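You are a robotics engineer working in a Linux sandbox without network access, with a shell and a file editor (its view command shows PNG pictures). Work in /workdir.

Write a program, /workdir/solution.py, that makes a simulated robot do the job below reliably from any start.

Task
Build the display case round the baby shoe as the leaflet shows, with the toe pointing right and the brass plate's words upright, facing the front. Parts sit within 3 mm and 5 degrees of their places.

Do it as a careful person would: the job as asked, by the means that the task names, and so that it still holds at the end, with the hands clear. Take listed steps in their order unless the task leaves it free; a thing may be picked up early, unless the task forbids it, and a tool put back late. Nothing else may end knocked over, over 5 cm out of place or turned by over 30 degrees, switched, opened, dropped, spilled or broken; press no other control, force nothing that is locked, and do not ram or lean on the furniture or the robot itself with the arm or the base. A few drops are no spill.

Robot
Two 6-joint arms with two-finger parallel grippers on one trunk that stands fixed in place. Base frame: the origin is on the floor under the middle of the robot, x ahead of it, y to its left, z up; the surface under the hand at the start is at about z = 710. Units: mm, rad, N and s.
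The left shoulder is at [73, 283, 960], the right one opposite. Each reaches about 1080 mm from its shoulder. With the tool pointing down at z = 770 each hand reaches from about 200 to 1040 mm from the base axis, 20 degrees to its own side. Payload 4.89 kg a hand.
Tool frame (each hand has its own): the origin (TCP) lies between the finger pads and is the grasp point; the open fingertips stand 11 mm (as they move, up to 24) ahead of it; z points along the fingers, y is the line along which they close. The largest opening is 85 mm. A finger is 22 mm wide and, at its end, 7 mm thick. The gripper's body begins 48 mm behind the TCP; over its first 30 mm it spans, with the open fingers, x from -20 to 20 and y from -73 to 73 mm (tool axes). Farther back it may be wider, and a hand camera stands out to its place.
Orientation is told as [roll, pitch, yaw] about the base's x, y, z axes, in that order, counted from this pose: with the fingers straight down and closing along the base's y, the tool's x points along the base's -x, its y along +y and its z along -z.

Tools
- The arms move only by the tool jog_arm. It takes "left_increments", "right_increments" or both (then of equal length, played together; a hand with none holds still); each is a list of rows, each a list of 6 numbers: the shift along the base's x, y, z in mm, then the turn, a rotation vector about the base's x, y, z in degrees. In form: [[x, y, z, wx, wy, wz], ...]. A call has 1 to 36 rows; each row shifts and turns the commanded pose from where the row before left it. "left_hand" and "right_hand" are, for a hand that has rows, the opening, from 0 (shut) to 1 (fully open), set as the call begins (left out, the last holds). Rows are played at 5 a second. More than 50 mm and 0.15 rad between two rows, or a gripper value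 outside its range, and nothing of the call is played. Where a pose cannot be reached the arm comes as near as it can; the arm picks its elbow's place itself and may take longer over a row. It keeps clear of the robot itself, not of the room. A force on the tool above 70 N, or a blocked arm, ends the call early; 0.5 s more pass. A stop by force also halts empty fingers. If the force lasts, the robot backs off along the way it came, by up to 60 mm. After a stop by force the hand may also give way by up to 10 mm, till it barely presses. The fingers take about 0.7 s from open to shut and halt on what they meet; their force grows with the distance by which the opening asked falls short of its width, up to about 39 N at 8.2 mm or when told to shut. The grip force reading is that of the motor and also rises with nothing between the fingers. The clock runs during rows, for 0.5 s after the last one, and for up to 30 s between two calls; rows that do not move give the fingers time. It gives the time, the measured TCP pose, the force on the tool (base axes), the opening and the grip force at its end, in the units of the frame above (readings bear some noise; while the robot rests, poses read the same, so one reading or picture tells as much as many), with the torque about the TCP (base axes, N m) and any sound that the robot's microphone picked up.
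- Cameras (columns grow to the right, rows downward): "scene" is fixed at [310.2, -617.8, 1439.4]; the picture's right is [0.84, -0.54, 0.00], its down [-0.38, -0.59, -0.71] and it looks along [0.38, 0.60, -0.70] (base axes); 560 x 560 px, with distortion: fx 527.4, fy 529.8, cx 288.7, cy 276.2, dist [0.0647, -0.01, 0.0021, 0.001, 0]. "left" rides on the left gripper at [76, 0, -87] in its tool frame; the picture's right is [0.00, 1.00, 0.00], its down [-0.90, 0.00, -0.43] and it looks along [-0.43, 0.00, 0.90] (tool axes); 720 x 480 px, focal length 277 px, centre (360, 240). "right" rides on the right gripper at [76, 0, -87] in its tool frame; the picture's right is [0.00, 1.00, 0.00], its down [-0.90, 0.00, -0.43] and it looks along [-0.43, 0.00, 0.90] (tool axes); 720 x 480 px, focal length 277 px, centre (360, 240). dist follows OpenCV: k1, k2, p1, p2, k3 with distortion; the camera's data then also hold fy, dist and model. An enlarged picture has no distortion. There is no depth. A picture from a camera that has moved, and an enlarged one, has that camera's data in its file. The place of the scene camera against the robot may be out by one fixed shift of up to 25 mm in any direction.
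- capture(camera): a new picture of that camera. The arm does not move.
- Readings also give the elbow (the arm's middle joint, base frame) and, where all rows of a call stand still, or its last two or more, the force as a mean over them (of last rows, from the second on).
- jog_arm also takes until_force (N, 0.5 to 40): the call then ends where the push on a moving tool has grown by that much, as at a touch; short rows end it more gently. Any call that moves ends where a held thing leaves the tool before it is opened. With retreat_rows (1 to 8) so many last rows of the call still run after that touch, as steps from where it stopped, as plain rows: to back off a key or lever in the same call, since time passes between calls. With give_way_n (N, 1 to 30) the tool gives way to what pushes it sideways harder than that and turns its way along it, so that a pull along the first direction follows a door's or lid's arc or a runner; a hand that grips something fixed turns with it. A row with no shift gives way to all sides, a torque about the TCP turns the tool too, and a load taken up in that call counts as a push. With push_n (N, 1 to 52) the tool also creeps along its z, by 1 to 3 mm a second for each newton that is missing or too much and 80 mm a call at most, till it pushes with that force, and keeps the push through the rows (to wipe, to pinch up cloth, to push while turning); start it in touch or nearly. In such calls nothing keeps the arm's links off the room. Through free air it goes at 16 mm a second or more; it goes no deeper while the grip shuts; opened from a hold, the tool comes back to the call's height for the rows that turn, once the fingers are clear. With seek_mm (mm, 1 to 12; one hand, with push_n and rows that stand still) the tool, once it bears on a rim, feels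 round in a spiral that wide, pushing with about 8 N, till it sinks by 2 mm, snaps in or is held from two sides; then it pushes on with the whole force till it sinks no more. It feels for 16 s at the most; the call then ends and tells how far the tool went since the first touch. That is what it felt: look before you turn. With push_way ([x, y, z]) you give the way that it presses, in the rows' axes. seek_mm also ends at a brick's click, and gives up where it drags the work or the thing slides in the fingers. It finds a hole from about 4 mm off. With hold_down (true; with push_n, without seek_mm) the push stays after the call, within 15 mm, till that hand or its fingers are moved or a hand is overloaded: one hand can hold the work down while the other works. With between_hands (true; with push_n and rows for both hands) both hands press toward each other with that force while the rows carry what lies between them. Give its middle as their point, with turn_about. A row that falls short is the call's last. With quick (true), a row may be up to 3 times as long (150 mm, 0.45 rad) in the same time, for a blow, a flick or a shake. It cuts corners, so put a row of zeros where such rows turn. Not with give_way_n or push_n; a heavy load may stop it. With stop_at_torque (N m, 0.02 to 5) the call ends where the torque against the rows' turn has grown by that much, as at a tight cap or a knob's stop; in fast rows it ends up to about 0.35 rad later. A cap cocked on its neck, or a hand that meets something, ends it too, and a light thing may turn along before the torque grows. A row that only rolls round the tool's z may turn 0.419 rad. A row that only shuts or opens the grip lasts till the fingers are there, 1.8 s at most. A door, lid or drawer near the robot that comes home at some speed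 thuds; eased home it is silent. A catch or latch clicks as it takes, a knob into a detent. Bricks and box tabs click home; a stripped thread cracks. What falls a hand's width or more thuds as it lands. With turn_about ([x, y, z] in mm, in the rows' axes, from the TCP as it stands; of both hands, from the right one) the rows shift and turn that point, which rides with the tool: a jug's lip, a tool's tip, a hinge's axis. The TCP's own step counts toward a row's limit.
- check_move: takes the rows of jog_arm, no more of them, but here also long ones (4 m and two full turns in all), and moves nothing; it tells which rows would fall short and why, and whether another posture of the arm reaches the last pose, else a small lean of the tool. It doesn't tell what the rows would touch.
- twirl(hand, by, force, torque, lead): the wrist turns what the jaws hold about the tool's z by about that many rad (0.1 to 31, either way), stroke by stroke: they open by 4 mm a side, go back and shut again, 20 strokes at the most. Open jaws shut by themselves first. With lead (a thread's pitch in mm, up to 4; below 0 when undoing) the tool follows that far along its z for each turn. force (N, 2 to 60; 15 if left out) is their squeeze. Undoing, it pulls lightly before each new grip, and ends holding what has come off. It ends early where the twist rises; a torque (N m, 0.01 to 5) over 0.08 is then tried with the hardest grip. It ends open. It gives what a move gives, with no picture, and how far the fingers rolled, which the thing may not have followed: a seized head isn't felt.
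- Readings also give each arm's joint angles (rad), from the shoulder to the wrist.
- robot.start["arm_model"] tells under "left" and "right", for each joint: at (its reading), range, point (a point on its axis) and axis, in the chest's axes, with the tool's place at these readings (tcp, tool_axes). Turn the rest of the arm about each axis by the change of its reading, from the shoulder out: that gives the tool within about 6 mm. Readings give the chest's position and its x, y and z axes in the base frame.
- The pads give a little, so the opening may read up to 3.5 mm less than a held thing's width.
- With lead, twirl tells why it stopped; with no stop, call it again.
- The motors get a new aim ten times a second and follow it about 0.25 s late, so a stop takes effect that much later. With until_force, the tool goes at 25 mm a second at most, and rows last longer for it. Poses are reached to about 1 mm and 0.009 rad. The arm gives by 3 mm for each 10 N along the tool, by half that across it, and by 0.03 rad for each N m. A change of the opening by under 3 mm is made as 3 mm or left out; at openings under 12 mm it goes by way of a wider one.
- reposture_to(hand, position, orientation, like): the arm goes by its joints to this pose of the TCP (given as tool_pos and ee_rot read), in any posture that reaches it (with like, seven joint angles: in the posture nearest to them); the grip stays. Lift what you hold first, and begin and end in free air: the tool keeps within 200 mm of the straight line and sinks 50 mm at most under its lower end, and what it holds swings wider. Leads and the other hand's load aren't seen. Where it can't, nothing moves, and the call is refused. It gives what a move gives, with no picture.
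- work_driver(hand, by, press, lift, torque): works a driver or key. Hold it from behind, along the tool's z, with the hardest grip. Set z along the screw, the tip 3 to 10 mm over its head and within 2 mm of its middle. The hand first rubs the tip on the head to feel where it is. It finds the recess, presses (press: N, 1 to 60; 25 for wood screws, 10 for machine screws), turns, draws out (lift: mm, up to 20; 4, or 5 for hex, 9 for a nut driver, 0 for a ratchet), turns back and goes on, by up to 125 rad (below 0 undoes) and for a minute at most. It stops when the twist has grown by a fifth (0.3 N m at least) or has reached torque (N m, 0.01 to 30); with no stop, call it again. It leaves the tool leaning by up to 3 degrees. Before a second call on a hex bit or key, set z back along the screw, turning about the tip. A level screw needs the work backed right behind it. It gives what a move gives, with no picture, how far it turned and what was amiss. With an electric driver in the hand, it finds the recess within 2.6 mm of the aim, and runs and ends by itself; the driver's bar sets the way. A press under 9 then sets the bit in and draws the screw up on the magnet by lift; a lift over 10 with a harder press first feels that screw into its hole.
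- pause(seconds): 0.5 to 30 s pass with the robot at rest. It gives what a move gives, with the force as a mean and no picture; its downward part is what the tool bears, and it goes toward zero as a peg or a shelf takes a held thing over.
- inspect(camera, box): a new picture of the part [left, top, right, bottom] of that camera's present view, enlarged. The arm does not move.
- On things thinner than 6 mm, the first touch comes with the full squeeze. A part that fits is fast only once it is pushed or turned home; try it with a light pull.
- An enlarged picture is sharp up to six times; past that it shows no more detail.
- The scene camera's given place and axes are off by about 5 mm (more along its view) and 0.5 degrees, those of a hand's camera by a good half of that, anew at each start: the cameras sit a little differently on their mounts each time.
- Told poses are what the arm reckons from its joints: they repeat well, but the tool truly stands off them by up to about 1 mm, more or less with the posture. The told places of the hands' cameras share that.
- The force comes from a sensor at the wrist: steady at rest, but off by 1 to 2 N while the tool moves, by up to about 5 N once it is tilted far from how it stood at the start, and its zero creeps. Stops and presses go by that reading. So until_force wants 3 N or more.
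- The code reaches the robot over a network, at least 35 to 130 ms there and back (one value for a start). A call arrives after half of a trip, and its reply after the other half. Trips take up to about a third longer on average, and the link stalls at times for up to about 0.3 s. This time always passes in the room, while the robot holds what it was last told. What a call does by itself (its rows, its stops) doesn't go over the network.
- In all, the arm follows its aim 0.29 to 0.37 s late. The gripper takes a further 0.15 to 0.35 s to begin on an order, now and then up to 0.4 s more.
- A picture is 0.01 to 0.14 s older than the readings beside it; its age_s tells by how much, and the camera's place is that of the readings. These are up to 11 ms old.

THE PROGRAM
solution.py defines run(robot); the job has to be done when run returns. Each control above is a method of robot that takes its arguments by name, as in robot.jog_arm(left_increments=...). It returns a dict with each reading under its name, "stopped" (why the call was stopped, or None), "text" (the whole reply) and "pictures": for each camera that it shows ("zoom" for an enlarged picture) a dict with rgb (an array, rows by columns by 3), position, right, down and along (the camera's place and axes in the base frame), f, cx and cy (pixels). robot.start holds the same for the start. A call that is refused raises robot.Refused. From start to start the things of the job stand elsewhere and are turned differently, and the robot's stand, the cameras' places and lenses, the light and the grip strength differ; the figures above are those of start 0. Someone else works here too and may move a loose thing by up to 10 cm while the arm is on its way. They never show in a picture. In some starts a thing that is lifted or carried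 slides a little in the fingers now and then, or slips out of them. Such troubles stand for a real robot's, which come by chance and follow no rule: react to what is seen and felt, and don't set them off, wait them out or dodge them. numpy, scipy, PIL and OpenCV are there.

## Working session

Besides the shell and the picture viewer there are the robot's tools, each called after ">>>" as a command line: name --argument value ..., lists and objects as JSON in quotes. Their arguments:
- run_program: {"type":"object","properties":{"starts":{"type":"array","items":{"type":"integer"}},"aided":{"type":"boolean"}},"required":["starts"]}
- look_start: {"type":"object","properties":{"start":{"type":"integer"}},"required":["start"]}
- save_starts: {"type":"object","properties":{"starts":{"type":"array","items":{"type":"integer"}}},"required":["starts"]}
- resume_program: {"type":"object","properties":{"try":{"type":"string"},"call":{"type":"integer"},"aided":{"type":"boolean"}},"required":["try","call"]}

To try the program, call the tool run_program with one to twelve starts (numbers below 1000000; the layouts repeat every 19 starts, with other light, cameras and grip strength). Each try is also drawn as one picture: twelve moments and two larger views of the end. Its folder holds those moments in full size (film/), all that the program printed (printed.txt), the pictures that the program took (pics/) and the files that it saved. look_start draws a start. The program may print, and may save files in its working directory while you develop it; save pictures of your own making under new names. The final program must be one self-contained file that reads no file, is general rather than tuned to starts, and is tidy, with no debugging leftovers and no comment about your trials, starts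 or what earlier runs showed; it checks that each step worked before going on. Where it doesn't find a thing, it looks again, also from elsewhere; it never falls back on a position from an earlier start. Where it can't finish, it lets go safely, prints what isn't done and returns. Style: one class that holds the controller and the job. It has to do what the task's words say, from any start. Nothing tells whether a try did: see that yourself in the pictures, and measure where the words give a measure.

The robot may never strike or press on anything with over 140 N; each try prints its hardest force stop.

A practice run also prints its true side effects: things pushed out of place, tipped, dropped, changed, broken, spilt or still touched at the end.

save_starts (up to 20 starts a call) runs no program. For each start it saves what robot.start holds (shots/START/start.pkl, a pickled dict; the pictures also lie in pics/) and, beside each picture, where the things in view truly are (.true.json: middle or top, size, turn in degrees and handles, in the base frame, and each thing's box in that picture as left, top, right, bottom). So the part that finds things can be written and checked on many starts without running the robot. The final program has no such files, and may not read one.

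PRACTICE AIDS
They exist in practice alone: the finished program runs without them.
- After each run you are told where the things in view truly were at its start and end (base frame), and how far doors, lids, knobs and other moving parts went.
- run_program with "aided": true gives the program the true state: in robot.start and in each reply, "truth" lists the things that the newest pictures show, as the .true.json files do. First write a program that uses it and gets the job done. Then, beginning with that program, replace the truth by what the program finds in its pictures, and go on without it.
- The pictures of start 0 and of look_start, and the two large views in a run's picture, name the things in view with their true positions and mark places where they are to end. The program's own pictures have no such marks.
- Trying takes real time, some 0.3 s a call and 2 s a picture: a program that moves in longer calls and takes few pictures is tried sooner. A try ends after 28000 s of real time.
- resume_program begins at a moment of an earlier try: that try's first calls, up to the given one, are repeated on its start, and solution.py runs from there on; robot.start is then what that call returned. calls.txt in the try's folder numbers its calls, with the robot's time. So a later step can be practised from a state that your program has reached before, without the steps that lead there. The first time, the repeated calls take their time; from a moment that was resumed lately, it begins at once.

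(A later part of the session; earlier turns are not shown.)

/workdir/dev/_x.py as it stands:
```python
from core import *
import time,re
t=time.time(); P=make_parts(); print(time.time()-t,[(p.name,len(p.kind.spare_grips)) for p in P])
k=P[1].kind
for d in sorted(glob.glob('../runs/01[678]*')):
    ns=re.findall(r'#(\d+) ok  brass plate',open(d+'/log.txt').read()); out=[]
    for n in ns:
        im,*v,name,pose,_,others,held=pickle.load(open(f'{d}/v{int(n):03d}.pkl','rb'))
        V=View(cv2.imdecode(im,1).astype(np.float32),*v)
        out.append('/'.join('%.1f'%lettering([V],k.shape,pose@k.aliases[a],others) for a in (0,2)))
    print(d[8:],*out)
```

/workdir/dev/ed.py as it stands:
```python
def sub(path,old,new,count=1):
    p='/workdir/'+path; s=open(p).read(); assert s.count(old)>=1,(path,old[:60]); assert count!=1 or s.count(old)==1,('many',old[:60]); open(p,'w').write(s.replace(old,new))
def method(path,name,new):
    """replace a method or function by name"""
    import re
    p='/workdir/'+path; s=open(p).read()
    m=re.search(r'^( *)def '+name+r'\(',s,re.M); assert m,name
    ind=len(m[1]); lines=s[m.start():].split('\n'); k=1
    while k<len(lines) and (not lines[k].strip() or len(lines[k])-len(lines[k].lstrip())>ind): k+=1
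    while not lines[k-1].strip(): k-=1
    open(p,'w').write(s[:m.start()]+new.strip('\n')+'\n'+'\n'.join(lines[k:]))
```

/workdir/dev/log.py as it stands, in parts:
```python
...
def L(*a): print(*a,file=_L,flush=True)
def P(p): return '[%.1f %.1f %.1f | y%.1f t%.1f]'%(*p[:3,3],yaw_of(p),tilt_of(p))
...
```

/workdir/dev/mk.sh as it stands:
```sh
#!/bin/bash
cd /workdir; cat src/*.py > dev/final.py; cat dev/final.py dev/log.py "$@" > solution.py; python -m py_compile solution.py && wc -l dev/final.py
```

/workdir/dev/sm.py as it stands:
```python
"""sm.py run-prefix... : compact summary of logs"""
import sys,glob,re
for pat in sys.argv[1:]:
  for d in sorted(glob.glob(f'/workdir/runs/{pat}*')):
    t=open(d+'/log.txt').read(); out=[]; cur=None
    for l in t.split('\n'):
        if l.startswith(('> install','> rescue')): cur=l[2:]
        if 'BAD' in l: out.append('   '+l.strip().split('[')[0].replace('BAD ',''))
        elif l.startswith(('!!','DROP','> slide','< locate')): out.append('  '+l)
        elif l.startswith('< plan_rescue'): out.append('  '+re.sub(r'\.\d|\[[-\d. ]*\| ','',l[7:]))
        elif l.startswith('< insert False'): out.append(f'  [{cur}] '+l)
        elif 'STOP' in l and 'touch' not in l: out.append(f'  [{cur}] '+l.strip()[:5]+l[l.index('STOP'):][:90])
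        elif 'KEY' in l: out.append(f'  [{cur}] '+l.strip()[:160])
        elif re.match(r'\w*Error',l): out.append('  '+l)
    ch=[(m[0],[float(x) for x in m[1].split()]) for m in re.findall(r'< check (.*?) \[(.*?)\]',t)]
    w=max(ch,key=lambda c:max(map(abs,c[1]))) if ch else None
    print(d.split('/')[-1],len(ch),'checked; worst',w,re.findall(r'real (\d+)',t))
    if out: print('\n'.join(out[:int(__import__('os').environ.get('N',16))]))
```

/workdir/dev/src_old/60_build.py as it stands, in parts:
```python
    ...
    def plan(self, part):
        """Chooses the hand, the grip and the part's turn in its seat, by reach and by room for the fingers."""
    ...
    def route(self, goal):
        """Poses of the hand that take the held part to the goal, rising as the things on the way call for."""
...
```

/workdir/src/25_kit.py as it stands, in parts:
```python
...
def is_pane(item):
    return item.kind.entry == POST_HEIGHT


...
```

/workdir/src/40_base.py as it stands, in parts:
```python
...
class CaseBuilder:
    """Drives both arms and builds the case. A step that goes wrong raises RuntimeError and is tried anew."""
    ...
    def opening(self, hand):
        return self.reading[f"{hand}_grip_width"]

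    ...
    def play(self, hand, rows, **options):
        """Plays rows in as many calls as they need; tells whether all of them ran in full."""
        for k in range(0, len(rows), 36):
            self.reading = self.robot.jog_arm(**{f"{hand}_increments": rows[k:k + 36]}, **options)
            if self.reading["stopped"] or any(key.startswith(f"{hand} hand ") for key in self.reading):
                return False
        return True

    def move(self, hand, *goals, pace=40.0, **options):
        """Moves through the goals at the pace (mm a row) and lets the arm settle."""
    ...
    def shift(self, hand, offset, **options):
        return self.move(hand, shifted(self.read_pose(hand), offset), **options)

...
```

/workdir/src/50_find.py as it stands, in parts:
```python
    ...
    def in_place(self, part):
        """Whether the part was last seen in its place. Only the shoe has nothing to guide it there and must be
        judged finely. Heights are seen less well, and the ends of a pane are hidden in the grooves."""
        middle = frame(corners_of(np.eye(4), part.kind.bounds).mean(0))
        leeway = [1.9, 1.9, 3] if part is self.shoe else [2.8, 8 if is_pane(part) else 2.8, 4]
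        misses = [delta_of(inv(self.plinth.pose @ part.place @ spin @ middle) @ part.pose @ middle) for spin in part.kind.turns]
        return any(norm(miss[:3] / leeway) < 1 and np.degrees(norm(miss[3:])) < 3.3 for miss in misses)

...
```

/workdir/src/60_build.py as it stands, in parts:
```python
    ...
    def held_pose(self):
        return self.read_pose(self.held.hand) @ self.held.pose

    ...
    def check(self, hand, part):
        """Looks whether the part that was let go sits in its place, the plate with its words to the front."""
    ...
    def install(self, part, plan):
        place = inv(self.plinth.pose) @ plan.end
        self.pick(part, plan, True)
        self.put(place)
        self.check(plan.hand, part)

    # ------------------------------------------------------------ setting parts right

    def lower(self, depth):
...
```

```bash
cd /workdir/dev; python - <<'E'
from ed import *
sub('src/50_find.py','''        leeway = [1.9, 1.9, 3] if part is self.shoe else [2.8, 8 if is_pane(part) else 2.8, 4]
''','''        finely = part is self.shoe and not self.posts[0].fitted
        leeway = [1.9, 1.9, 3] if finely else [2.8, 8 if is_pane(part) else 2.8, 4]
''')
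sub('src/50_find.py','np.degrees(norm(miss[3:])) < 3.3 for','np.degrees(norm(miss[3:])) < (3 if finely else 4) for')
sub('src/60_build.py','''        self.check(plan.hand, part)
''','''        self.check(plan.hand, part)
        if all(other.fitted != (other is self.lid) for other in self.parts):
            self.doubtful.append(self.plinth)
''')
E
cat > inject.py <<'E'

_carry=CaseBuilder.carry; _R={}
def carry(self,goal):
    if not _R:
        g=_R['g']=np.random.default_rng(int(self.robot.start['pictures']['left']['rgb'].sum())%100000+SEED)
        names=[p.name for p in self.parts]; w=np.array(WEIGHTS,float)
        _R['todo']=list(g.choice(names,NDROPS,False,w/w.sum())); L('TODO',[str(n) for n in _R['todo']])
    part,hand=self.held.part,self.held.hand
    if part.name not in _R['todo']: return _carry(self,goal)
    _R['todo'].remove(part.name); path=self.route(goal); self.shift(hand,[0,0,18],pace=4,until_force=20)
    rows=[]; play=self.play; self.play=lambda h,r,**o:rows.extend(r); self.move(hand,*path,pace=20); del self.play
    k=min(int(_R['g'].integers(1,17)),len(rows)-3); w=self.opening(hand)
    self.play(hand,rows[:k]); L('DROP',part.name,'row',k,'of',len(rows),P(self.held_pose()))
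    self.play(hand,rows[k:k+4],**{hand+'_hand':min(1,(w+14)/85)})
    raise RuntimeError(f"the way of the {part.name} was cut short")
E
echo "SEED=0; NDROPS=3; WEIGHTS=[1.5,2,1.5,.5,.5,.5,.5,1,1,1,1,1.5]" > _x.py; cd ..; dev/mk.sh dev/inject.py dev/_x.py; grep -n "DROP" dev/sm.py
```

```text
1629 dev/final.py
9:        elif l.startswith(('!!','DROP','> slide','< locate')): out.append('  '+l)
```

>>> run_program --starts '[131,133,134,135,136,137,138,139,140,141,142,143]' --aided true

```text
start 131: the program ran to its end; ended at 748 s after 427 calls; force stops 0; side effects: none; picture: runs/024_start131/film.png
truly, at the start (base frame, mm): stone plinth middle [742.0, -76.0, 727.0], turned -92.0 degrees; felt pad middle [606.0, 181.0, 727.0], turned -92.0 degrees; baby shoe middle [618.0, -260.0, 743.0], turned -166.0 degrees; corner post middle [680.0, 304.0, 768.0], turned -92.0 degrees; corner post middle [678.0, 244.0, 768.0], turned -92.0 degrees; corner post middle [676.0, 184.0, 768.0], turned -92.0 degrees; corner post middle [674.0, 124.0, 768.0], turned -92.0 degrees; back panel middle [843.0, 228.0, 767.0], turned -92.0 degrees; long pane middle [793.0, 230.0, 767.0], turned -92.0 degrees; short pane middle [744.0, 271.0, 767.0], turned -92.0 degrees; short pane middle [740.0, 151.0, 767.0], turned -92.0 degrees; case lid middle [768.0, -352.0, 741.0], turned -88.0 degrees; brass plate middle [575.0, -430.0, 734.0], turned -88.0 degrees; pane board middle [717.0, 212.0, 722.0], turned -92.0 degrees; black tin lid middle [820.0, 401.0, 727.0], turned -84.0 degrees; black polish tin middle [820.0, 401.0, 719.0], turned -84.0 degrees
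truly, at the end (base frame, mm): stone plinth middle [742.0, -76.0, 727.0], turned -92.0 degrees; felt pad middle [750.0, -77.0, 743.0], turned -92.0 degrees; baby shoe middle [750.0, -77.0, 777.0], turned -92.0 degrees; corner post middle [702.0, 13.0, 784.0], turned -92.0 degrees; corner post middle [697.0, -163.0, 784.0], turned -91.0 degrees; corner post middle [803.0, 10.0, 784.0], turned -92.0 degrees; corner post middle [797.0, -166.0, 784.0], turned -92.0 degrees; back panel middle [800.0, -78.0, 783.0], turned -92.0 degrees; long pane middle [699.0, -75.0, 783.0], turned -92.0 degrees; short pane middle [753.0, 11.0, 783.0], turned -2.0 degrees; short pane middle [747.0, -165.0, 783.0], turned -2.0 degrees; case lid middle [750.0, -76.0, 845.0], turned -92.0 degrees; brass plate middle [671.0, -74.0, 750.0], turned -92.0 degrees; case lid board middle [688.0, -355.0, 722.0], turned -88.0 degrees
truly, parts that move: right desk drawer slides from 0 (shut) to 260 (open) mm: 0 at the start, 0 to 0 on the way, 0 at the end; left desk drawer slides from 0 (shut) to 260 (open) mm: 0 at the start, 0 to 0 on the way, 0 at the end

start 133: the program ran to its end; ended at 934 s after 483 calls; force stops 0; side effects: none; picture: runs/024_start133/film.png
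truly, at the start (base frame, mm): stone plinth middle [769.0, 0.0, 727.0], turned -89.0 degrees; felt pad middle [586.0, 251.0, 727.0], turned -89.0 degrees; baby shoe middle [595.0, -200.0, 743.0], turned 103.0 degrees; corner post middle [653.0, 377.0, 768.0], turned -89.0 degrees; corner post middle [654.0, 317.0, 768.0], turned -89.0 degrees; corner post middle [655.0, 257.0, 768.0], turned -89.0 degrees; corner post middle [656.0, 197.0, 768.0], turned -89.0 degrees; back panel middle [820.0, 310.0, 767.0], turned -89.0 degrees; long pane middle [770.0, 309.0, 767.0], turned -89.0 degrees; short pane middle [719.0, 348.0, 767.0], turned -89.0 degrees; short pane middle [721.0, 228.0, 767.0], turned -89.0 degrees; case lid middle [762.0, -261.0, 741.0], turned -80.0 degrees; brass plate middle [581.0, -363.0, 734.0], turned -80.0 degrees; case lid board middle [683.0, -275.0, 722.0], turned -80.0 degrees; pane board middle [695.0, 288.0, 722.0], turned -89.0 degrees; display case leaflet middle [1003.0, -156.0, 843.0], turned -90.0 degrees
truly, at the end (base frame, mm): stone plinth middle [769.0, 0.0, 727.0], turned -89.0 degrees; felt pad middle [777.0, 0.0, 743.0], turned -89.0 degrees; baby shoe middle [778.0, 1.0, 777.0], turned -90.0 degrees; corner post middle [726.0, 88.0, 784.0], turned -90.0 degrees; corner post middle [729.0, -88.0, 784.0], turned -89.0 degrees; corner post middle [826.0, 89.0, 784.0], turned -91.0 degrees; corner post middle [829.0, -87.0, 784.0], turned -89.0 degrees; back panel middle [827.0, 1.0, 783.0], turned -89.0 degrees; long pane middle [728.0, 1.0, 783.0], turned -89.0 degrees; short pane middle [776.0, 89.0, 783.0], turned 1.0 degrees; short pane middle [779.0, -87.0, 783.0], turned 0.0 degrees; case lid middle [778.0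, 1.0, 845.0], turned -89.0 degrees; brass plate middle [699.0, 0.0, 750.0], turned -89.0 degrees; bar of soap middle [745.0, 618.0, 734.0], turned -95.0 degrees; soap dish middle [745.0, 618.0, 722.0], turned -95.0 degrees
truly, parts that move: right desk drawer slides from 0 (shut) to 260 (open) mm: 0 at the start, 0 to 0 on the way, 0 at the end; left desk drawer slides from 0 (shut) to 260 (open) mm: 0 at the start, 0 to 0 on the way, 0 at the end

start 134: the program ran to its end; ended at 738 s after 404 calls; force stops 0; side effects: none; picture: runs/024_start134/film.png
truly, at the start (base frame, mm): stone plinth middle [906.0, 45.0, 727.0], turned -94.0 degrees; felt pad middle [717.0, 284.0, 727.0], turned -84.0 degrees; baby shoe middle [789.0, -157.0, 743.0], turned 26.0 degrees; corner post middle [774.0, 416.0, 768.0], turned -84.0 degrees; corner post middle [780.0, 356.0, 768.0], turned -84.0 degrees; corner post middle [786.0, 297.0, 768.0], turned -84.0 degrees; corner post middle [793.0, 237.0, 768.0], turned -84.0 degrees; back panel middle [945.0, 364.0, 767.0], turned -84.0 degrees; long pane middle [896.0, 359.0, 767.0], turned -84.0 degrees; short pane middle [842.0, 393.0, 767.0], turned -84.0 degrees; short pane middle [854.0, 274.0, 767.0], turned -84.0 degrees; case lid middle [940.0, -225.0, 741.0], turned -85.0 degrees; brass plate middle [752.0, -311.0, 734.0], turned -85.0 degrees; pane board middle [823.0, 331.0, 722.0], turned -84.0 degrees
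truly, at the end (base frame, mm): stone plinth middle [805.0, 52.0, 727.0], turned -94.0 degrees; felt pad middle [812.0, 52.0, 743.0], turned -94.0 degrees; baby shoe middle [814.0, 51.0, 777.0], turned -93.0 degrees; corner post middle [768.0, 142.0, 784.0], turned -94.0 degrees; corner post middle [757.0, -33.0, 784.0], turned -93.0 degrees; corner post middle [868.0, 136.0, 784.0], turned -94.0 degrees; corner post middle [857.0, -40.0, 784.0], turned -94.0 degrees; back panel middle [863.0, 48.0, 783.0], turned -94.0 degrees; long pane middle [762.0, 54.0, 783.0], turned -93.0 degrees; short pane middle [818.0, 139.0, 783.0], turned -4.0 degrees; short pane middle [807.0, -36.0, 783.0], turned -4.0 degrees; case lid middle [813.0, 51.0, 846.0], turned -94.0 degrees; brass plate middle [735.0, 57.0, 750.0], turned -93.0 degrees
truly, parts that move: right desk drawer slides from 0 (shut) to 260 (open) mm: 0 at the start, 0 to 0 on the way, 0 at the end; left desk drawer slides from 0 (shut) to 260 (open) mm: 0 at the start, 0 to 0 on the way, 0 at the end

start 135: the program ran to its end; ended at 817 s after 439 calls; force stops 0; side effects: none; picture: runs/024_start135/film.png
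truly, at the start (base frame, mm): stone plinth middle [747.0, -111.0, 727.0], turned -97.0 degrees; felt pad middle [573.0, 152.0, 727.0], turned -89.0 degrees; baby shoe middle [639.0, -362.0, 743.0], turned -67.0 degrees; corner post middle [641.0, 277.0, 768.0], turned -89.0 degrees; corner post middle [642.0, 217.0, 768.0], turned -89.0 degrees; corner post middle [643.0, 157.0, 768.0], turned -89.0 degrees; corner post middle [643.0, 97.0, 768.0], turned -89.0 degrees; back panel middle [807.0, 209.0, 767.0], turned -89.0 degrees; long pane middle [757.0, 209.0, 767.0], turned -89.0 degrees; short pane middle [707.0, 248.0, 767.0], turned -89.0 degrees; short pane middle [708.0, 128.0, 767.0], turned -89.0 degrees; case lid middle [769.0, -371.0, 741.0], turned -89.0 degrees; brass plate middle [575.0, -443.0, 734.0], turned -89.0 degrees; case lid board middle [689.0, -372.0, 722.0], turned -89.0 degrees; black tin lid middle [781.0, 402.0, 727.0], turned -93.0 degrees; black polish tin middle [781.0, 402.0, 719.0], turned -93.0 degrees
truly, at the end (base frame, mm): stone plinth middle [747.0, -111.0, 727.0], turned -97.0 degrees; felt pad middle [755.0, -112.0, 743.0], turned -97.0 degrees; baby shoe middle [755.0, -112.0, 777.0], turned -97.0 degrees; corner post middle [717.0, -18.0, 784.0], turned -98.0 degrees; corner post middle [694.0, -193.0, 784.0], turned -97.0 degrees; corner post middle [816.0, -31.0, 784.0], turned -97.0 degrees; corner post middle [794.0, -206.0, 784.0], turned -98.0 degrees; back panel middle [805.0, -119.0, 783.0], turned -97.0 degrees; long pane middle [705.0, -106.0, 783.0], turned -97.0 degrees; short pane middle [766.0, -25.0, 783.0], turned -7.0 degrees; short pane middle [744.0, -200.0, 783.0], turned -7.0 degrees; case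 lid middle [755.0, -112.0, 846.0], turned -97.0 degrees; brass plate middle [678.0, -102.0, 750.0], turned -97.0 degrees; case lid board middle [689.0, -372.0, 722.0], turned -89.0 degrees; bar of soap middle [775.0, 529.0, 734.0], turned -82.0 degrees
truly, parts that move: right desk drawer slides from 0 (shut) to 260 (open) mm: 0 at the start, 0 to 0 on the way, 0 at the end; left desk drawer slides from 0 (shut) to 260 (open) mm: 0 at the start, 0 to 0 on the way, 0 at the end

start 136: the program ran to its end; ended at 766 s after 424 calls; force stops 0; side effects: none; picture: runs/024_start136/film.png
truly, at the start (base frame, mm): stone plinth middle [828.0, -59.0, 727.0], turned -92.0 degrees; felt pad middle [703.0, 191.0, 727.0], turned -92.0 degrees; baby shoe middle [701.0, -241.0, 743.0], turned -161.0 degrees; corner post middle [778.0, 313.0, 768.0], turned -92.0 degrees; corner post middle [776.0, 254.0, 768.0], turned -92.0 degrees; corner post middle [773.0, 194.0, 768.0], turned -92.0 degrees; corner post middle [771.0, 134.0, 768.0], turned -92.0 degrees; back panel middle [940.0, 237.0, 767.0], turned -92.0 degrees; long pane middle [890.0, 239.0, 767.0], turned -92.0 degrees; short pane middle [842.0, 281.0, 767.0], turned -92.0 degrees; short pane middle [837.0, 161.0, 767.0], turned -92.0 degrees; case lid middle [855.0, -336.0, 741.0], turned -94.0 degrees; brass plate middle [656.0, -393.0, 734.0], turned -94.0 degrees; pane board middle [815.0, 222.0, 722.0], turned -92.0 degrees; black tin lid middle [902.0, 410.0, 727.0], turned -106.0 degrees; black polish tin middle [902.0, 410.0, 719.0], turned -106.0 degrees
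truly, at the end (base frame, mm): stone plinth middle [796.0, -59.0, 727.0], turned -93.0 degrees; felt pad middle [804.0, -59.0, 743.0], turned -93.0 degrees; baby shoe middle [804.0, -59.0, 777.0], turned -93.0 degrees; corner post middle [758.0, 31.0, 784.0], turned -93.0 degrees; corner post middle [750.0, -145.0, 784.0], turned -93.0 degrees; corner post middle [858.0, 26.0, 784.0], turned -93.0 degrees; corner post middle [850.0, -149.0, 784.0], turned -93.0 degrees; back panel middle [855.0, -62.0, 783.0], turned -93.0 degrees; long pane middle [754.0, -57.0, 783.0], turned -93.0 degrees; short pane middle [808.0, 29.0, 783.0], turned -3.0 degrees; short pane middle [801.0, -147.0, 783.0], turned -3.0 degrees; case lid middle [804.0, -59.0, 846.0], turned -93.0 degrees; brass plate middle [726.0, -56.0, 750.0], turned -93.0 degrees
truly, parts that move: right desk drawer slides from 0 (shut) to 260 (open) mm: 0 at the start, 0 to 0 on the way, 0 at the end; left desk drawer slides from 0 (shut) to 260 (open) mm: 0 at the start, 0 to 0 on the way, 0 at the end

start 137: the program ran to its end; ended at 809 s after 447 calls; force stops 0; side effects: none; picture: runs/024_start137/film.png
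truly, at the start (base frame, mm): stone plinth middle [756.0, -40.0, 727.0], turned -88.0 degrees; felt pad middle [601.0, 213.0, 727.0], turned -88.0 degrees; baby shoe middle [635.0, -277.0, 743.0], turned -2.0 degrees; corner post middle [668.0, 340.0, 768.0], turned -88.0 degrees; corner post middle [669.0, 280.0, 768.0], turned -88.0 degrees; corner post middle [671.0, 220.0, 768.0], turned -88.0 degrees; corner post middle [673.0, 160.0, 768.0], turned -88.0 degrees; back panel middle [835.0, 275.0, 767.0], turned -88.0 degrees; long pane middle [785.0, 273.0, 767.0], turned -88.0 degrees; short pane middle [734.0, 312.0, 767.0], turned -88.0 degrees; short pane middle [737.0, 192.0, 767.0], turned -88.0 degrees; case lid middle [789.0, -294.0, 741.0], turned -83.0 degrees; brass plate middle [604.0, -388.0, 734.0], turned -83.0 degrees; pane board middle [710.0, 251.0, 722.0], turned -88.0 degrees; case lid board middle [710.0, -304.0, 722.0], turned -83.0 degrees; black tin lid middle [779.0, 455.0, 727.0], turned -61.0 degrees
truly, at the end (base frame, mm): stone plinth middle [756.0, -40.0, 727.0], turned -88.0 degrees; felt pad middle [764.0, -40.0, 743.0], turned -88.0 degrees; baby shoe middle [764.0, -41.0, 777.0], turned -88.0 degrees; corner post middle [711.0, 46.0, 784.0], turned -88.0 degrees; corner post middle [717.0, -130.0, 784.0], turned -88.0 degrees; corner post middle [811.0, 50.0, 784.0], turned -88.0 degrees; corner post middle [817.0, -127.0, 784.0], turned -88.0 degrees; back panel middle [814.0, -39.0, 783.0], turned -88.0 degrees; long pane middle [714.0, -42.0, 783.0], turned -88.0 degrees; short pane middle [761.0, 48.0, 783.0], turned 2.0 degrees; short pane middle [767.0, -128.0, 783.0], turned 2.0 degrees; case lid middle [764.0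, -40.0, 845.0], turned -88.0 degrees; brass plate middle [686.0, -43.0, 750.0], turned -88.0 degrees
truly, parts that move: right desk drawer slides from 0 (shut) to 260 (open) mm: 0 at the start, 0 to 0 on the way, 0 at the end; left desk drawer slides from 0 (shut) to 260 (open) mm: 0 at the start, 0 to 0 on the way, 0 at the end

start 138: the program ran to its end; ended at 1075 s after 574 calls; force stops 0; side effects: none; picture: runs/024_start138/film.png
truly, at the start (base frame, mm): stone plinth middle [817.0, -20.0, 727.0], turned -85.0 degrees; felt pad middle [668.0, 240.0, 727.0], turned -92.0 degrees; baby shoe middle [705.0, -254.0, 743.0], turned -66.0 degrees; corner post middle [742.0, 363.0, 768.0], turned -92.0 degrees; corner post middle [740.0, 303.0, 768.0], turned -92.0 degrees; corner post middle [738.0, 243.0, 768.0], turned -92.0 degrees; corner post middle [736.0, 183.0, 768.0], turned -92.0 degrees; back panel middle [905.0, 287.0, 767.0], turned -92.0 degrees; long pane middle [855.0, 289.0, 767.0], turned -92.0 degrees; short pane middle [806.0, 331.0, 767.0], turned -92.0 degrees; short pane middle [802.0, 211.0, 767.0], turned -92.0 degrees; case lid middle [834.0, -291.0, 741.0], turned -90.0 degrees; brass plate middle [639.0, -361.0, 734.0], turned -90.0 degrees; pane board middle [779.0, 271.0, 722.0], turned -92.0 degrees; case lid board middle [754.0, -291.0, 722.0], turned -90.0 degrees; left desk drawer middle [723.0, 323.0, 615.0], slid to 0.0 (shut 0.0, open 260.0)
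truly, at the end (base frame, mm): stone plinth middle [742.0, -22.0, 727.0], turned -85.0 degrees; felt pad middle [750.0, -21.0, 743.0], turned -84.0 degrees; baby shoe middle [751.0, -21.0, 777.0], turned -85.0 degrees; corner post middle [693.0, 62.0, 784.0], turned -85.0 degrees; corner post middle [708.0, -113.0, 784.0], turned -85.0 degrees; corner post middle [792.0, 71.0, 784.0], turned -85.0 degrees; corner post middle [808.0, -104.0, 784.0], turned -85.0 degrees; back panel middle [800.0, -17.0, 783.0], turned -85.0 degrees; long pane middle [701.0, -25.0, 783.0], turned -85.0 degrees; short pane middle [743.0, 66.0, 783.0], turned 5.0 degrees; short pane middle [759.0, -109.0, 783.0], turned 5.0 degrees; case lid middle [751.0, -21.0, 845.0], turned -85.0 degrees; brass plate middle [673.0, -28.0, 750.0], turned -85.0 degrees
truly, parts that move: left desk drawer slides from 0 (shut) to 260 (open) mm: 0 at the start, 0 to 0 on the way, 0 at the end; right desk drawer slides from 0 (shut) to 260 (open) mm: 0 at the start, 0 to 0 on the way, 0 at the end

start 139: the program ran to its end; ended at 809 s after 439 calls; force stops 0; side effects: none; picture: runs/024_start139/film.png
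truly, at the start (base frame, mm): stone plinth middle [735.0, -105.0, 727.0], turned -89.0 degrees; felt pad middle [597.0, 138.0, 727.0], turned -89.0 degrees; baby shoe middle [653.0, -327.0, 743.0], turned -50.0 degrees; corner post middle [665.0, 264.0, 768.0], turned -89.0 degrees; corner post middle [666.0, 204.0, 768.0], turned -89.0 degrees; corner post middle [667.0, 144.0, 768.0], turned -89.0 degrees; corner post middle [668.0, 84.0, 768.0], turned -89.0 degrees; back panel middle [831.0, 196.0, 767.0], turned -89.0 degrees; long pane middle [781.0, 195.0, 767.0], turned -89.0 degrees; short pane middle [731.0, 235.0, 767.0], turned -89.0 degrees; short pane middle [732.0, 115.0, 767.0], turned -89.0 degrees; case lid middle [790.0, -392.0, 741.0], turned -89.0 degrees; brass plate middle [596.0, -465.0, 734.0], turned -89.0 degrees; pane board middle [706.0, 174.0, 722.0], turned -89.0 degrees; case lid board middle [710.0, -393.0, 722.0], turned -89.0 degrees; black tin lid middle [792.0, 363.0, 727.0], turned -92.0 degrees
truly, at the end (base frame, mm): stone plinth middle [735.0, -105.0, 727.0], turned -89.0 degrees; felt pad middle [743.0, -106.0, 743.0], turned -89.0 degrees; baby shoe middle [743.0, -105.0, 777.0], turned -90.0 degrees; corner post middle [692.0, -18.0, 784.0], turned -89.0 degrees; corner post middle [694.0, -194.0, 784.0], turned -89.0 degrees; corner post middle [792.0, -16.0, 784.0], turned -89.0 degrees; corner post middle [794.0, -192.0, 784.0], turned -89.0 degrees; back panel middle [793.0, -104.0, 783.0], turned -89.0 degrees; long pane middle [693.0, -106.0, 783.0], turned -89.0 degrees; short pane middle [743.0, -17.0, 783.0], turned 1.0 degrees; short pane middle [744.0, -193.0, 783.0], turned 1.0 degrees; case lid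 middle [743.0, -105.0, 846.0], turned -89.0 degrees; brass plate middle [665.0, -106.0, 750.0], turned -89.0 degrees; bar of soap middle [751.0, 511.0, 734.0], turned -82.0 degrees; case lid board middle [710.0, -393.0, 722.0], turned -89.0 degrees; soap dish middle [751.0, 511.0, 722.0], turned -82.0 degrees
truly, parts that move: right desk drawer slides from 0 (shut) to 260 (open) mm: 0 at the start, 0 to 0 on the way, 0 at the end; left desk drawer slides from 0 (shut) to 260 (open) mm: 0 at the start, 0 to 0 on the way, 0 at the end

start 140: the program ran to its end; ended at 801 s after 442 calls; force stops 0; side effects: none; picture: runs/024_start140/film.png
truly, at the start (base frame, mm): stone plinth middle [826.0, 116.0, 727.0], turned -91.0 degrees; felt pad middle [639.0, 359.0, 727.0], turned -84.0 degrees; baby shoe middle [735.0, -113.0, 743.0], turned 121.0 degrees; corner post middle [696.0, 491.0, 768.0], turned -84.0 degrees; corner post middle [702.0, 431.0, 768.0], turned -84.0 degrees; corner post middle [708.0, 371.0, 768.0], turned -84.0 degrees; corner post middle [714.0, 312.0, 768.0], turned -84.0 degrees; back panel middle [867.0, 437.0, 767.0], turned -84.0 degrees; long pane middle [817.0, 432.0, 767.0], turned -84.0 degrees; short pane middle [764.0, 467.0, 767.0], turned -84.0 degrees; short pane middle [776.0, 348.0, 767.0], turned -84.0 degrees; case lid middle [879.0, -144.0, 741.0], turned -84.0 degrees; brass plate middle [692.0, -233.0, 734.0], turned -84.0 degrees; pane board middle [745.0, 405.0, 722.0], turned -84.0 degrees; case lid board middle [800.0, -152.0, 722.0], turned -84.0 degrees; left desk drawer middle [682.0, 449.0, 615.0], slid to 0.0 (shut 0.0, open 260.0)
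truly, at the end (base frame, mm): stone plinth middle [756.0, 119.0, 727.0], turned -91.0 degrees; felt pad middle [764.0, 118.0, 743.0], turned -91.0 degrees; baby shoe middle [764.0, 118.0, 777.0], turned -91.0 degrees; corner post middle [715.0, 207.0, 784.0], turned -91.0 degrees; corner post middle [712.0, 31.0, 784.0], turned -91.0 degrees; corner post middle [815.0, 206.0, 784.0], turned -92.0 degrees; corner post middle [812.0, 29.0, 784.0], turned -91.0 degrees; back panel middle [813.0, 117.0, 783.0], turned -91.0 degrees; long pane middle [713.0, 119.0, 783.0], turned -91.0 degrees; short pane middle [765.0, 206.0, 783.0], turned -1.0 degrees; short pane middle [762.0, 30.0, 783.0], turned -1.0 degrees; case lid middle [764.0, 119.0, 845.0], turned -91.0 degrees; brass plate middle [685.0, 120.0, 750.0], turned -91.0 degrees
truly, parts that move: left desk drawer slides from 0 (shut) to 260 (open) mm: 0 at the start, 0 to 0 on the way, 0 at the end; right desk drawer slides from 0 (shut) to 260 (open) mm: 0 at the start, 0 to 0 on the way, 0 at the end

start 141: the program ran to its end; ended at 1205 s after 650 calls; force stops 0; side effects: none; picture: runs/024_start141/film.png
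truly, at the start (base frame, mm): stone plinth middle [820.0, -232.0, 727.0], turned -108.0 degrees; felt pad middle [690.0, 46.0, 727.0], turned -97.0 degrees; baby shoe middle [663.0, -396.0, 743.0], turned 166.0 degrees; corner post middle [774.0, 162.0, 768.0], turned -97.0 degrees; corner post middle [767.0, 102.0, 768.0], turned -97.0 degrees; corner post middle [760.0, 43.0, 768.0], turned -97.0 degrees; corner post middle [753.0, -17.0, 768.0], turned -97.0 degrees; back panel middle [930.0, 73.0, 767.0], turned -97.0 degrees; long pane middle [880.0, 79.0, 767.0], turned -97.0 degrees; short pane middle [835.0, 124.0, 767.0], turned -97.0 degrees; short pane middle [821.0, 5.0, 767.0], turned -97.0 degrees; case lid middle [817.0, -498.0, 741.0], turned -97.0 degrees; brass plate middle [616.0, -544.0, 734.0], turned -97.0 degrees; case lid board middle [738.0, -488.0, 722.0], turned -97.0 degrees; right desk drawer middle [693.0, -372.0, 615.0], slid to 0.0 (shut 0.0, open 260.0); pane board middle [803.0, 68.0, 722.0], turned -97.0 degrees
truly, at the end (base frame, mm): stone plinth middle [694.0, -194.0, 727.0], turned -107.0 degrees; felt pad middle [701.0, -196.0, 743.0], turned 73.0 degrees; baby shoe middle [702.0, -196.0, 777.0], turned -108.0 degrees; corner post middle [680.0, -98.0, 784.0], turned -108.0 degrees; corner post middle [627.0, -265.0, 784.0], turned -108.0 degrees; corner post middle [776.0, -128.0, 784.0], turned -108.0 degrees; corner post middle [722.0, -295.0, 784.0], turned -107.0 degrees; back panel middle [749.0, -212.0, 783.0], turned -108.0 degrees; long pane middle [653.0, -181.0, 783.0], turned -107.0 degrees; short pane middle [728.0, -113.0, 783.0], turned -18.0 degrees; short pane middle [674.0, -281.0, 783.0], turned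 -18.0 degrees; case lid middle [701.0, -197.0, 845.0], turned -108.0 degrees; brass plate middle [627.0, -173.0, 750.0], turned -108.0 degrees; case lid board middle [738.0, -488.0, 722.0], turned -97.0 degrees
truly, parts that move: right desk drawer slides from 0 (shut) to 260 (open) mm: 0 at the start, 0 to 0 on the way, 0 at the end; left desk drawer slides from 0 (shut) to 260 (open) mm: 0 at the start, 0 to 0 on the way, 0 at the end

start 142: the program ran to its end; ended at 936 s after 521 calls; force stops 0; side effects: none; picture: runs/024_start142/film.png
truly, at the start (base frame, mm): stone plinth middle [874.0, 16.0, 727.0], turned -86.0 degrees; felt pad middle [714.0, 280.0, 727.0], turned -88.0 degrees; baby shoe middle [748.0, -194.0, 743.0], turned 39.0 degrees; corner post middle [781.0, 407.0, 768.0], turned -88.0 degrees; corner post middle [782.0, 347.0, 768.0], turned -88.0 degrees; corner post middle [784.0, 287.0, 768.0], turned -88.0 degrees; corner post middle [786.0, 227.0, 768.0], turned -88.0 degrees; back panel middle [948.0, 342.0, 767.0], turned -88.0 degrees; long pane middle [898.0, 340.0, 767.0], turned -88.0 degrees; short pane middle [847.0, 379.0, 767.0], turned -88.0 degrees; short pane middle [850.0, 259.0, 767.0], turned -88.0 degrees; case lid middle [915.0, -248.0, 741.0], turned -85.0 degrees; brass plate middle [727.0, -335.0, 734.0], turned -85.0 degrees; pane board middle [823.0, 318.0, 722.0], turned -88.0 degrees; left desk drawer middle [763.0, 367.0, 615.0], slid to 0.0 (shut 0.0, open 260.0); case lid board middle [836.0, -255.0, 722.0], turned -85.0 degrees
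truly, at the end (base frame, mm): stone plinth middle [826.0, 9.0, 727.0], turned -85.0 degrees; felt pad middle [834.0, 10.0, 743.0], turned -85.0 degrees; baby shoe middle [834.0, 9.0, 777.0], turned -85.0 degrees; corner post middle [777.0, 93.0, 784.0], turned -85.0 degrees; corner post middle [792.0, -82.0, 784.0], turned -85.0 degrees; corner post middle [876.0, 103.0, 784.0], turned -85.0 degrees; corner post middle [892.0, -73.0, 784.0], turned -85.0 degrees; back panel middle [884.0, 15.0, 783.0], turned -85.0 degrees; long pane middle [785.0, 6.0, 783.0], turned -85.0 degrees; short pane middle [827.0, 98.0, 783.0], turned 5.0 degrees; short pane middle [842.0, -77.0, 783.0], turned 5.0 degrees; case lid middle [834.0, 10.0, 845.0], turned -85.0 degrees; brass plate middle [757.0, 3.0, 750.0], turned -85.0 degrees
truly, parts that move: left desk drawer slides from 0 (shut) to 260 (open) mm: 0 at the start, 0 to 0 on the way, 0 at the end; right desk drawer slides from 0 (shut) to 260 (open) mm: 0 at the start, 0 to 0 on the way, 0 at the end

start 143: the program ran to its end; ended at 786 s after 424 calls; force stops 0; side effects: none; picture: runs/024_start143/film.png
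truly, at the start (base frame, mm): stone plinth middle [777.0, -108.0, 727.0], turned -95.0 degrees; felt pad middle [639.0, 169.0, 727.0], turned -96.0 degrees; baby shoe middle [622.0, -269.0, 743.0], turned -88.0 degrees; corner post middle [721.0, 286.0, 768.0], turned -96.0 degrees; corner post middle [715.0, 226.0, 768.0], turned -96.0 degrees; corner post middle [709.0, 167.0, 768.0], turned -96.0 degrees; corner post middle [703.0, 107.0, 768.0], turned -96.0 degrees; back panel middle [878.0, 200.0, 767.0], turned -96.0 degrees; long pane middle [828.0, 205.0, 767.0], turned -96.0 degrees; short pane middle [782.0, 250.0, 767.0], turned -96.0 degrees; short pane middle [770.0, 130.0, 767.0], turned -96.0 degrees; case lid middle [775.0, -373.0, 741.0], turned -96.0 degrees; brass plate middle [573.0, -423.0, 734.0], turned -96.0 degrees; pane board middle [752.0, 192.0, 722.0], turned -96.0 degrees; black tin lid middle [855.0, 375.0, 727.0], turned -97.0 degrees; black polish tin middle [855.0, 375.0, 719.0], turned -97.0 degrees
truly, at the end (base frame, mm): stone plinth middle [756.0, -106.0, 727.0], turned -95.0 degrees; felt pad middle [764.0, -108.0, 743.0], turned -95.0 degrees; baby shoe middle [764.0, -107.0, 777.0], turned -95.0 degrees; corner post middle [721.0, -16.0, 784.0], turned -95.0 degrees; corner post middle [707.0, -191.0, 784.0], turned -94.0 degrees; corner post middle [821.0, -23.0, 784.0], turned -95.0 degrees; corner post middle [807.0, -199.0, 784.0], turned -95.0 degrees; back panel middle [814.0, -111.0, 783.0], turned -94.0 degrees; long pane middle [714.0, -103.0, 783.0], turned -95.0 degrees; short pane middle [772.0, -20.0, 783.0], turned -4.0 degrees; short pane middle [757.0, -195.0, 783.0], turned -5.0 degrees; case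 lid middle [764.0, -108.0, 845.0], turned -95.0 degrees; brass plate middle [686.0, -101.0, 750.0], turned -95.0 degrees; case lid board middle [695.0, -365.0, 722.0], turned -96.0 degrees
truly, parts that move: right desk drawer slides from 0 (shut) to 260 (open) mm: 0 at the start, 0 to 0 on the way, 0 at the end; left desk drawer slides from 0 (shut) to 260 (open) mm: 0 at the start, 0 to 0 on the way, 0 at the end
```

```bash
cd /workdir; cat dev/inject.py; cat dev/mk.sh; cat dev/log.py; wc -l src/*
```

```text
_carry=CaseBuilder.carry; _R={}
def carry(self,goal):
    if not _R:
        g=_R['g']=np.random.default_rng(int(self.robot.start['pictures']['left']['rgb'].sum())%100000+SEED)
        names=[p.name for p in self.parts]; w=np.array(WEIGHTS,float)
        _R['todo']=list(g.choice(names,NDROPS,False,w/w.sum())); L('TODO',[str(n) for n in _R['todo']])
    part,hand=self.held.part,self.held.hand
    if part.name not in _R['todo']: return _carry(self,goal)
    _R['todo'].remove(part.name); path=self.route(goal); self.shift(hand,[0,0,18],pace=4,until_force=20)
    rows=[]; play=self.play; self.play=lambda h,r,**o:rows.extend(r); self.move(hand,*path,pace=20); del self.play
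    k=min(int(_R['g'].integers(1,17)),len(rows)-3); w=self.opening(hand)
    self.play(hand,rows[:k]); L('DROP',part.name,'row',k,'of',len(rows),P(self.held_pose()))
    self.play(hand,rows[k:k+4],**{hand+'_hand':min(1,(w+14)/85)})
    raise RuntimeError(f"the way of the {part.name} was cut short")
#!/bin/bash
cd /workdir; cat src/*.py > dev/final.py; cat dev/final.py dev/log.py "$@" > solution.py; python -m py_compile solution.py && wc -l dev/final.py


import pickle, traceback, time as _time
from PIL import Image
np.set_printoptions(suppress=True,linewidth=220,precision=2)
_L=open('log.txt','w'); _n=[0]
def L(*a): print(*a,file=_L,flush=True)
def P(p): return '[%.1f %.1f %.1f | y%.1f t%.1f]'%(*p[:3,3],yaw_of(p),tilt_of(p))
def D(p): return delta_of(p)*[1,1,1,57.3,57.3,57.3]
_conv=CaseBuilder.convincing
def conv(self,view,item,fit,others):
    ok=_conv(self,view,item,fit,others); _n[0]+=1; sh=item.kind.shape
    L(f'  #{_n[0]} {"ok " if ok else "BAD"} {item.name} s={fit.support:.2f} n={fit.count} p={paint_match(view,sh,fit.pose,others):.2f}',P(fit.pose), '' if item.pose is None else np.round(D(inv(item.pose)@fit.pose),1))
    pickle.dump((cv2.imencode('.jpg',np.clip(view.image+.5,0,255).astype(np.uint8),[1,97])[1],*view[1:],item.name,fit.pose,item.pose,others,None if self.held is None else self.held.pose),open(f'v{_n[0]:03d}.pkl','wb'))
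    return ok
CaseBuilder.convincing=conv
_play=CaseBuilder.play
def play(self,hand,rows,**o):
    r=_play(self,hand,rows,**o); g=self.reading
    if not r or 'until_force' in o or any('hand' in k for k in o) or 'push_n' in o:
        L(f'    c{_c[0]} t={g["time_s"]:.0f} {hand[0]} d={np.sum(rows,0)[:3]} at',P(self.read_pose(hand)),'F',g[hand+'_contact_force'],'w',g[hand+'_grip_width'],*[f'{k}={v:.2f}' for k,v in o.items() if 'hand' in k],('STOP '+str(g['stopped']).replace('the force on the tool changed by as much as was asked','touch').replace('stopped in ','').split('; the commanded')[0][:130]) if not r else '')
    for k in g:
        if k.startswith(hand+' hand '): L('    KEY',k,g[k])
    if 'sound' in g['text'] or 'heard' in g['text']: L('    SOUND',[l for l in g['text'].split('\n') if 'sound' in l or 'heard' in l])
    return r
CaseBuilder.play=play
def trace(name,fmt=lambda self,a,r:''):
    f=getattr(CaseBuilder,name)
    def g(self,*a,**k):
        L(f'> {name}',*[x.name if hasattr(x,'name') else x for x in a if isinstance(x,(str,SimpleNamespace))],f'c{_c[0]}')
        try: r=f(self,*a,**k)
        except RuntimeError as e: L(f'! {name}: {e}'); raise
        s=fmt(self,a,r)
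        if s: L(f'< {name}',s)
        return r
    setattr(CaseBuilder,name,g)
for n in ('install','find','pull_plinth','line_up','review','empty_hand','slide_board','set_down','rescue','survey'):
    if hasattr(CaseBuilder,n): trace(n)
trace('calibrate',lambda s,a,r:f'{D(s.lens_offset[a[0]])} {P(s.plinth.pose)}')
_refine=refine; _last=[None]
def refine(*a,**k):
    _last[0]=_refine(*a,**k); return _last[0]
def TP(name):
    """true pose of a thing's origin (tilt ignored)"""
    for t in _T:
        if t['name']==name: yield frame(t['centre'],t['yaw']+90),t['tilt']
_sh=CaseBuilder.sight_held
def sh(self,hand):
    try: v,p=_sh(self,hand); return v,p
    finally:
        f=_last[0]; m=shifted(self.held.part.place,[0,0,self.held.part.kind.entry]); L(f'  guides {hand[0]} s={f.support:.2f} n={f.count}',np.round(D(inv(self.plinth.pose@m)@f.pose@m),2)[[0,1,2,5]])
CaseBuilder.sight_held=sh
def true_miss(self,part,tag):
    if not _T: return
    self.robot.capture(camera='scene'); pl=[p for t in _T if 'plinth' in t['name'] for p,_ in TP(t['name'])]
    if not pl: return
    seat=pl[0]@frame((8,0,0))@part.place; c=corners_of(self.held_pose() if self.held else part.pose,part.kind.bounds).mean(0)
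    t=min(_T,key=lambda t:norm(np.array(t.get('centre',[0,0,0]))-c)); d=D(inv(seat)@frame(t['centre'],t['yaw']+90))
    L('  TRUE',tag,t['name'],d[:3],'yaw %.1f'%wrap(d[5],90),'tilt',t['tilt'])
_ha=CaseBuilder.hover_at
def ha(self,pose):
    r=_ha(self,pose); L('  hover miss',self.held_miss(pose)); true_miss(self,self.held.part,'hover'); return r
CaseBuilder.hover_at=ha
_lg=CaseBuilder.let_go
def lg(self):
    p=self.held.part
    if p is self.shoe: true_miss(self,p,'down')
    _lg(self); true_miss(self,p,'free')
CaseBuilder.let_go=lg
trace('insert',lambda s,a,r:f'{r} {s.held_miss(a[0])}')
trace('check',lambda s,a,r:f'{a[1].name} {min((D(inv(s.plinth.pose@a[1].place@t)@a[1].pose) for t in a[1].kind.turns),key=norm)}')
_c=[0]
trace('plan_rescue',lambda s,a,r:'NONE' if r is None else f'{r.hand} cost {r.cost:.1f} rank {r.grip.rank:.1f} skew {tilt_of(inv(r.grip.pose)@r.grip.approach):.0f} hand {P(r.start@r.grip.approach)} -> {P(r.end@r.grip.pose)} part {P(r.end)}')
_step=CaseBuilder.step
def snapshot(self):
    st={k:v for k,v in vars(self).items() if k in('mounts','lens_offset','table','unsurveyed','failed_grips','slides')}
    held=None if self.held is None else {**vars(self.held),'part':self.held.part.name,'grip':tuple(self.held.grip)}
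    pickle.dump(dict(st=st,lens={h:{k:self.lens[h][k] for k in('f','cx','cy')} for h in SIDE},things={t.name:{k:v for k,v in vars(t).items() if k in('pose','lost','fitted')} for t in self.things},
        held=held,doubtful=[t.name for t in self.doubtful],start={k:self.robot.start[k] for k in('chest position','arm_model')},call=_c[0]),open(f'state{_c[0]}.pkl','wb'))
def step(self):
    snapshot(self)
    try: return _step(self)
    except Exception as e: L(f'!! c{_c[0]} {e}'); raise
CaseBuilder.step=step
_lr=CaseBuilder.look_round
def lr(self,*a):
    V=_lr(self,*a); _n[0]+=1; L(f'  round #{_n[0]} {len(V)} views c{_c[0]}')
    pickle.dump(dict(views=[(cv2.imencode('.jpg',np.clip(v.image+.5,0,255).astype(np.uint8),[1,97])[1],*v[1:]) for v in V],things={t.name:t.pose for t in self.known()},points=a[0],truth=list(_T)),open(f'r{_n[0]:03d}.pkl','wb')); return V
CaseBuilder.look_round=lr
_hone=hone
def hone(views,shape,pose,others=()):
    f=_hone(views,shape,pose,others)
    if f.support>0.65: L(f'   hone s={f.support:.3f} n={f.count} p={np.mean([paint_match(v,shape,f.pose,others) for v in views]):.2f}',P(f.pose))
    return f
trace('locate',lambda s,a,r:f'{r} {P(a[0].pose) if r else ""} fitted={a[0].fitted}')
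def revive(robot,blob):
    import base64; S=pickle.loads(base64.b64decode(blob)); robot=Count(robot)
    pic=dict(position=[0,0,0],right=[1,0,0],down=[0,1,0],along=[0,0,1],rgb=np.zeros((480,720,3)))
    robot.start={**robot.start,**S['start'],'pictures':{h:{**S['lens'][h],**pic} for h in SIDE}}
    b=CaseBuilder(robot); vars(b).update(S['st']); _c[0]=S['call']; N={t.name:t for t in b.things}
    for n,d in S['things'].items(): vars(N[n]).update(d)
    b.doubtful=[N[n] for n in S['doubtful']]
    if S['held']: b.held=SimpleNamespace(**{**S['held'],'part':N[S['held']['part']],'grip':Grip(*S['held']['grip'])})
    return b
_T=[]
def TR(name): return [(t['centre'],t['yaw']+90,t['tilt']) for t in _T if t['name']==name]
class Count:
    def __init__(s,r): s.r=r; s.start=r.start; s.Refused=r.Refused
    def __getattr__(s,n):
        def f(**k):
            _c[0]+=1; r=getattr(s.r,n)(**k)
            if 'truth' in r and r['truth']: _T[:]=r['truth']['things'] if isinstance(r['truth'],dict) else r['truth']
            return r
        return f
_run=run
def run(robot):
    t=_time.time()
    try: _run(Count(robot))
    except Exception: L(traceback.format_exc()); print(traceback.format_exc()[-150:])
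    L('real',_time.time()-t)
   28 src/00_head.py
  137 src/10_geometry.py
  176 src/20_shapes.py
  158 src/25_kit.py
  197 src/30_vision.py
  110 src/35_locate.py
  169 src/40_base.py
  182 src/50_find.py
   90 src/55_plan.py
  382 src/60_build.py
 1629 total
```

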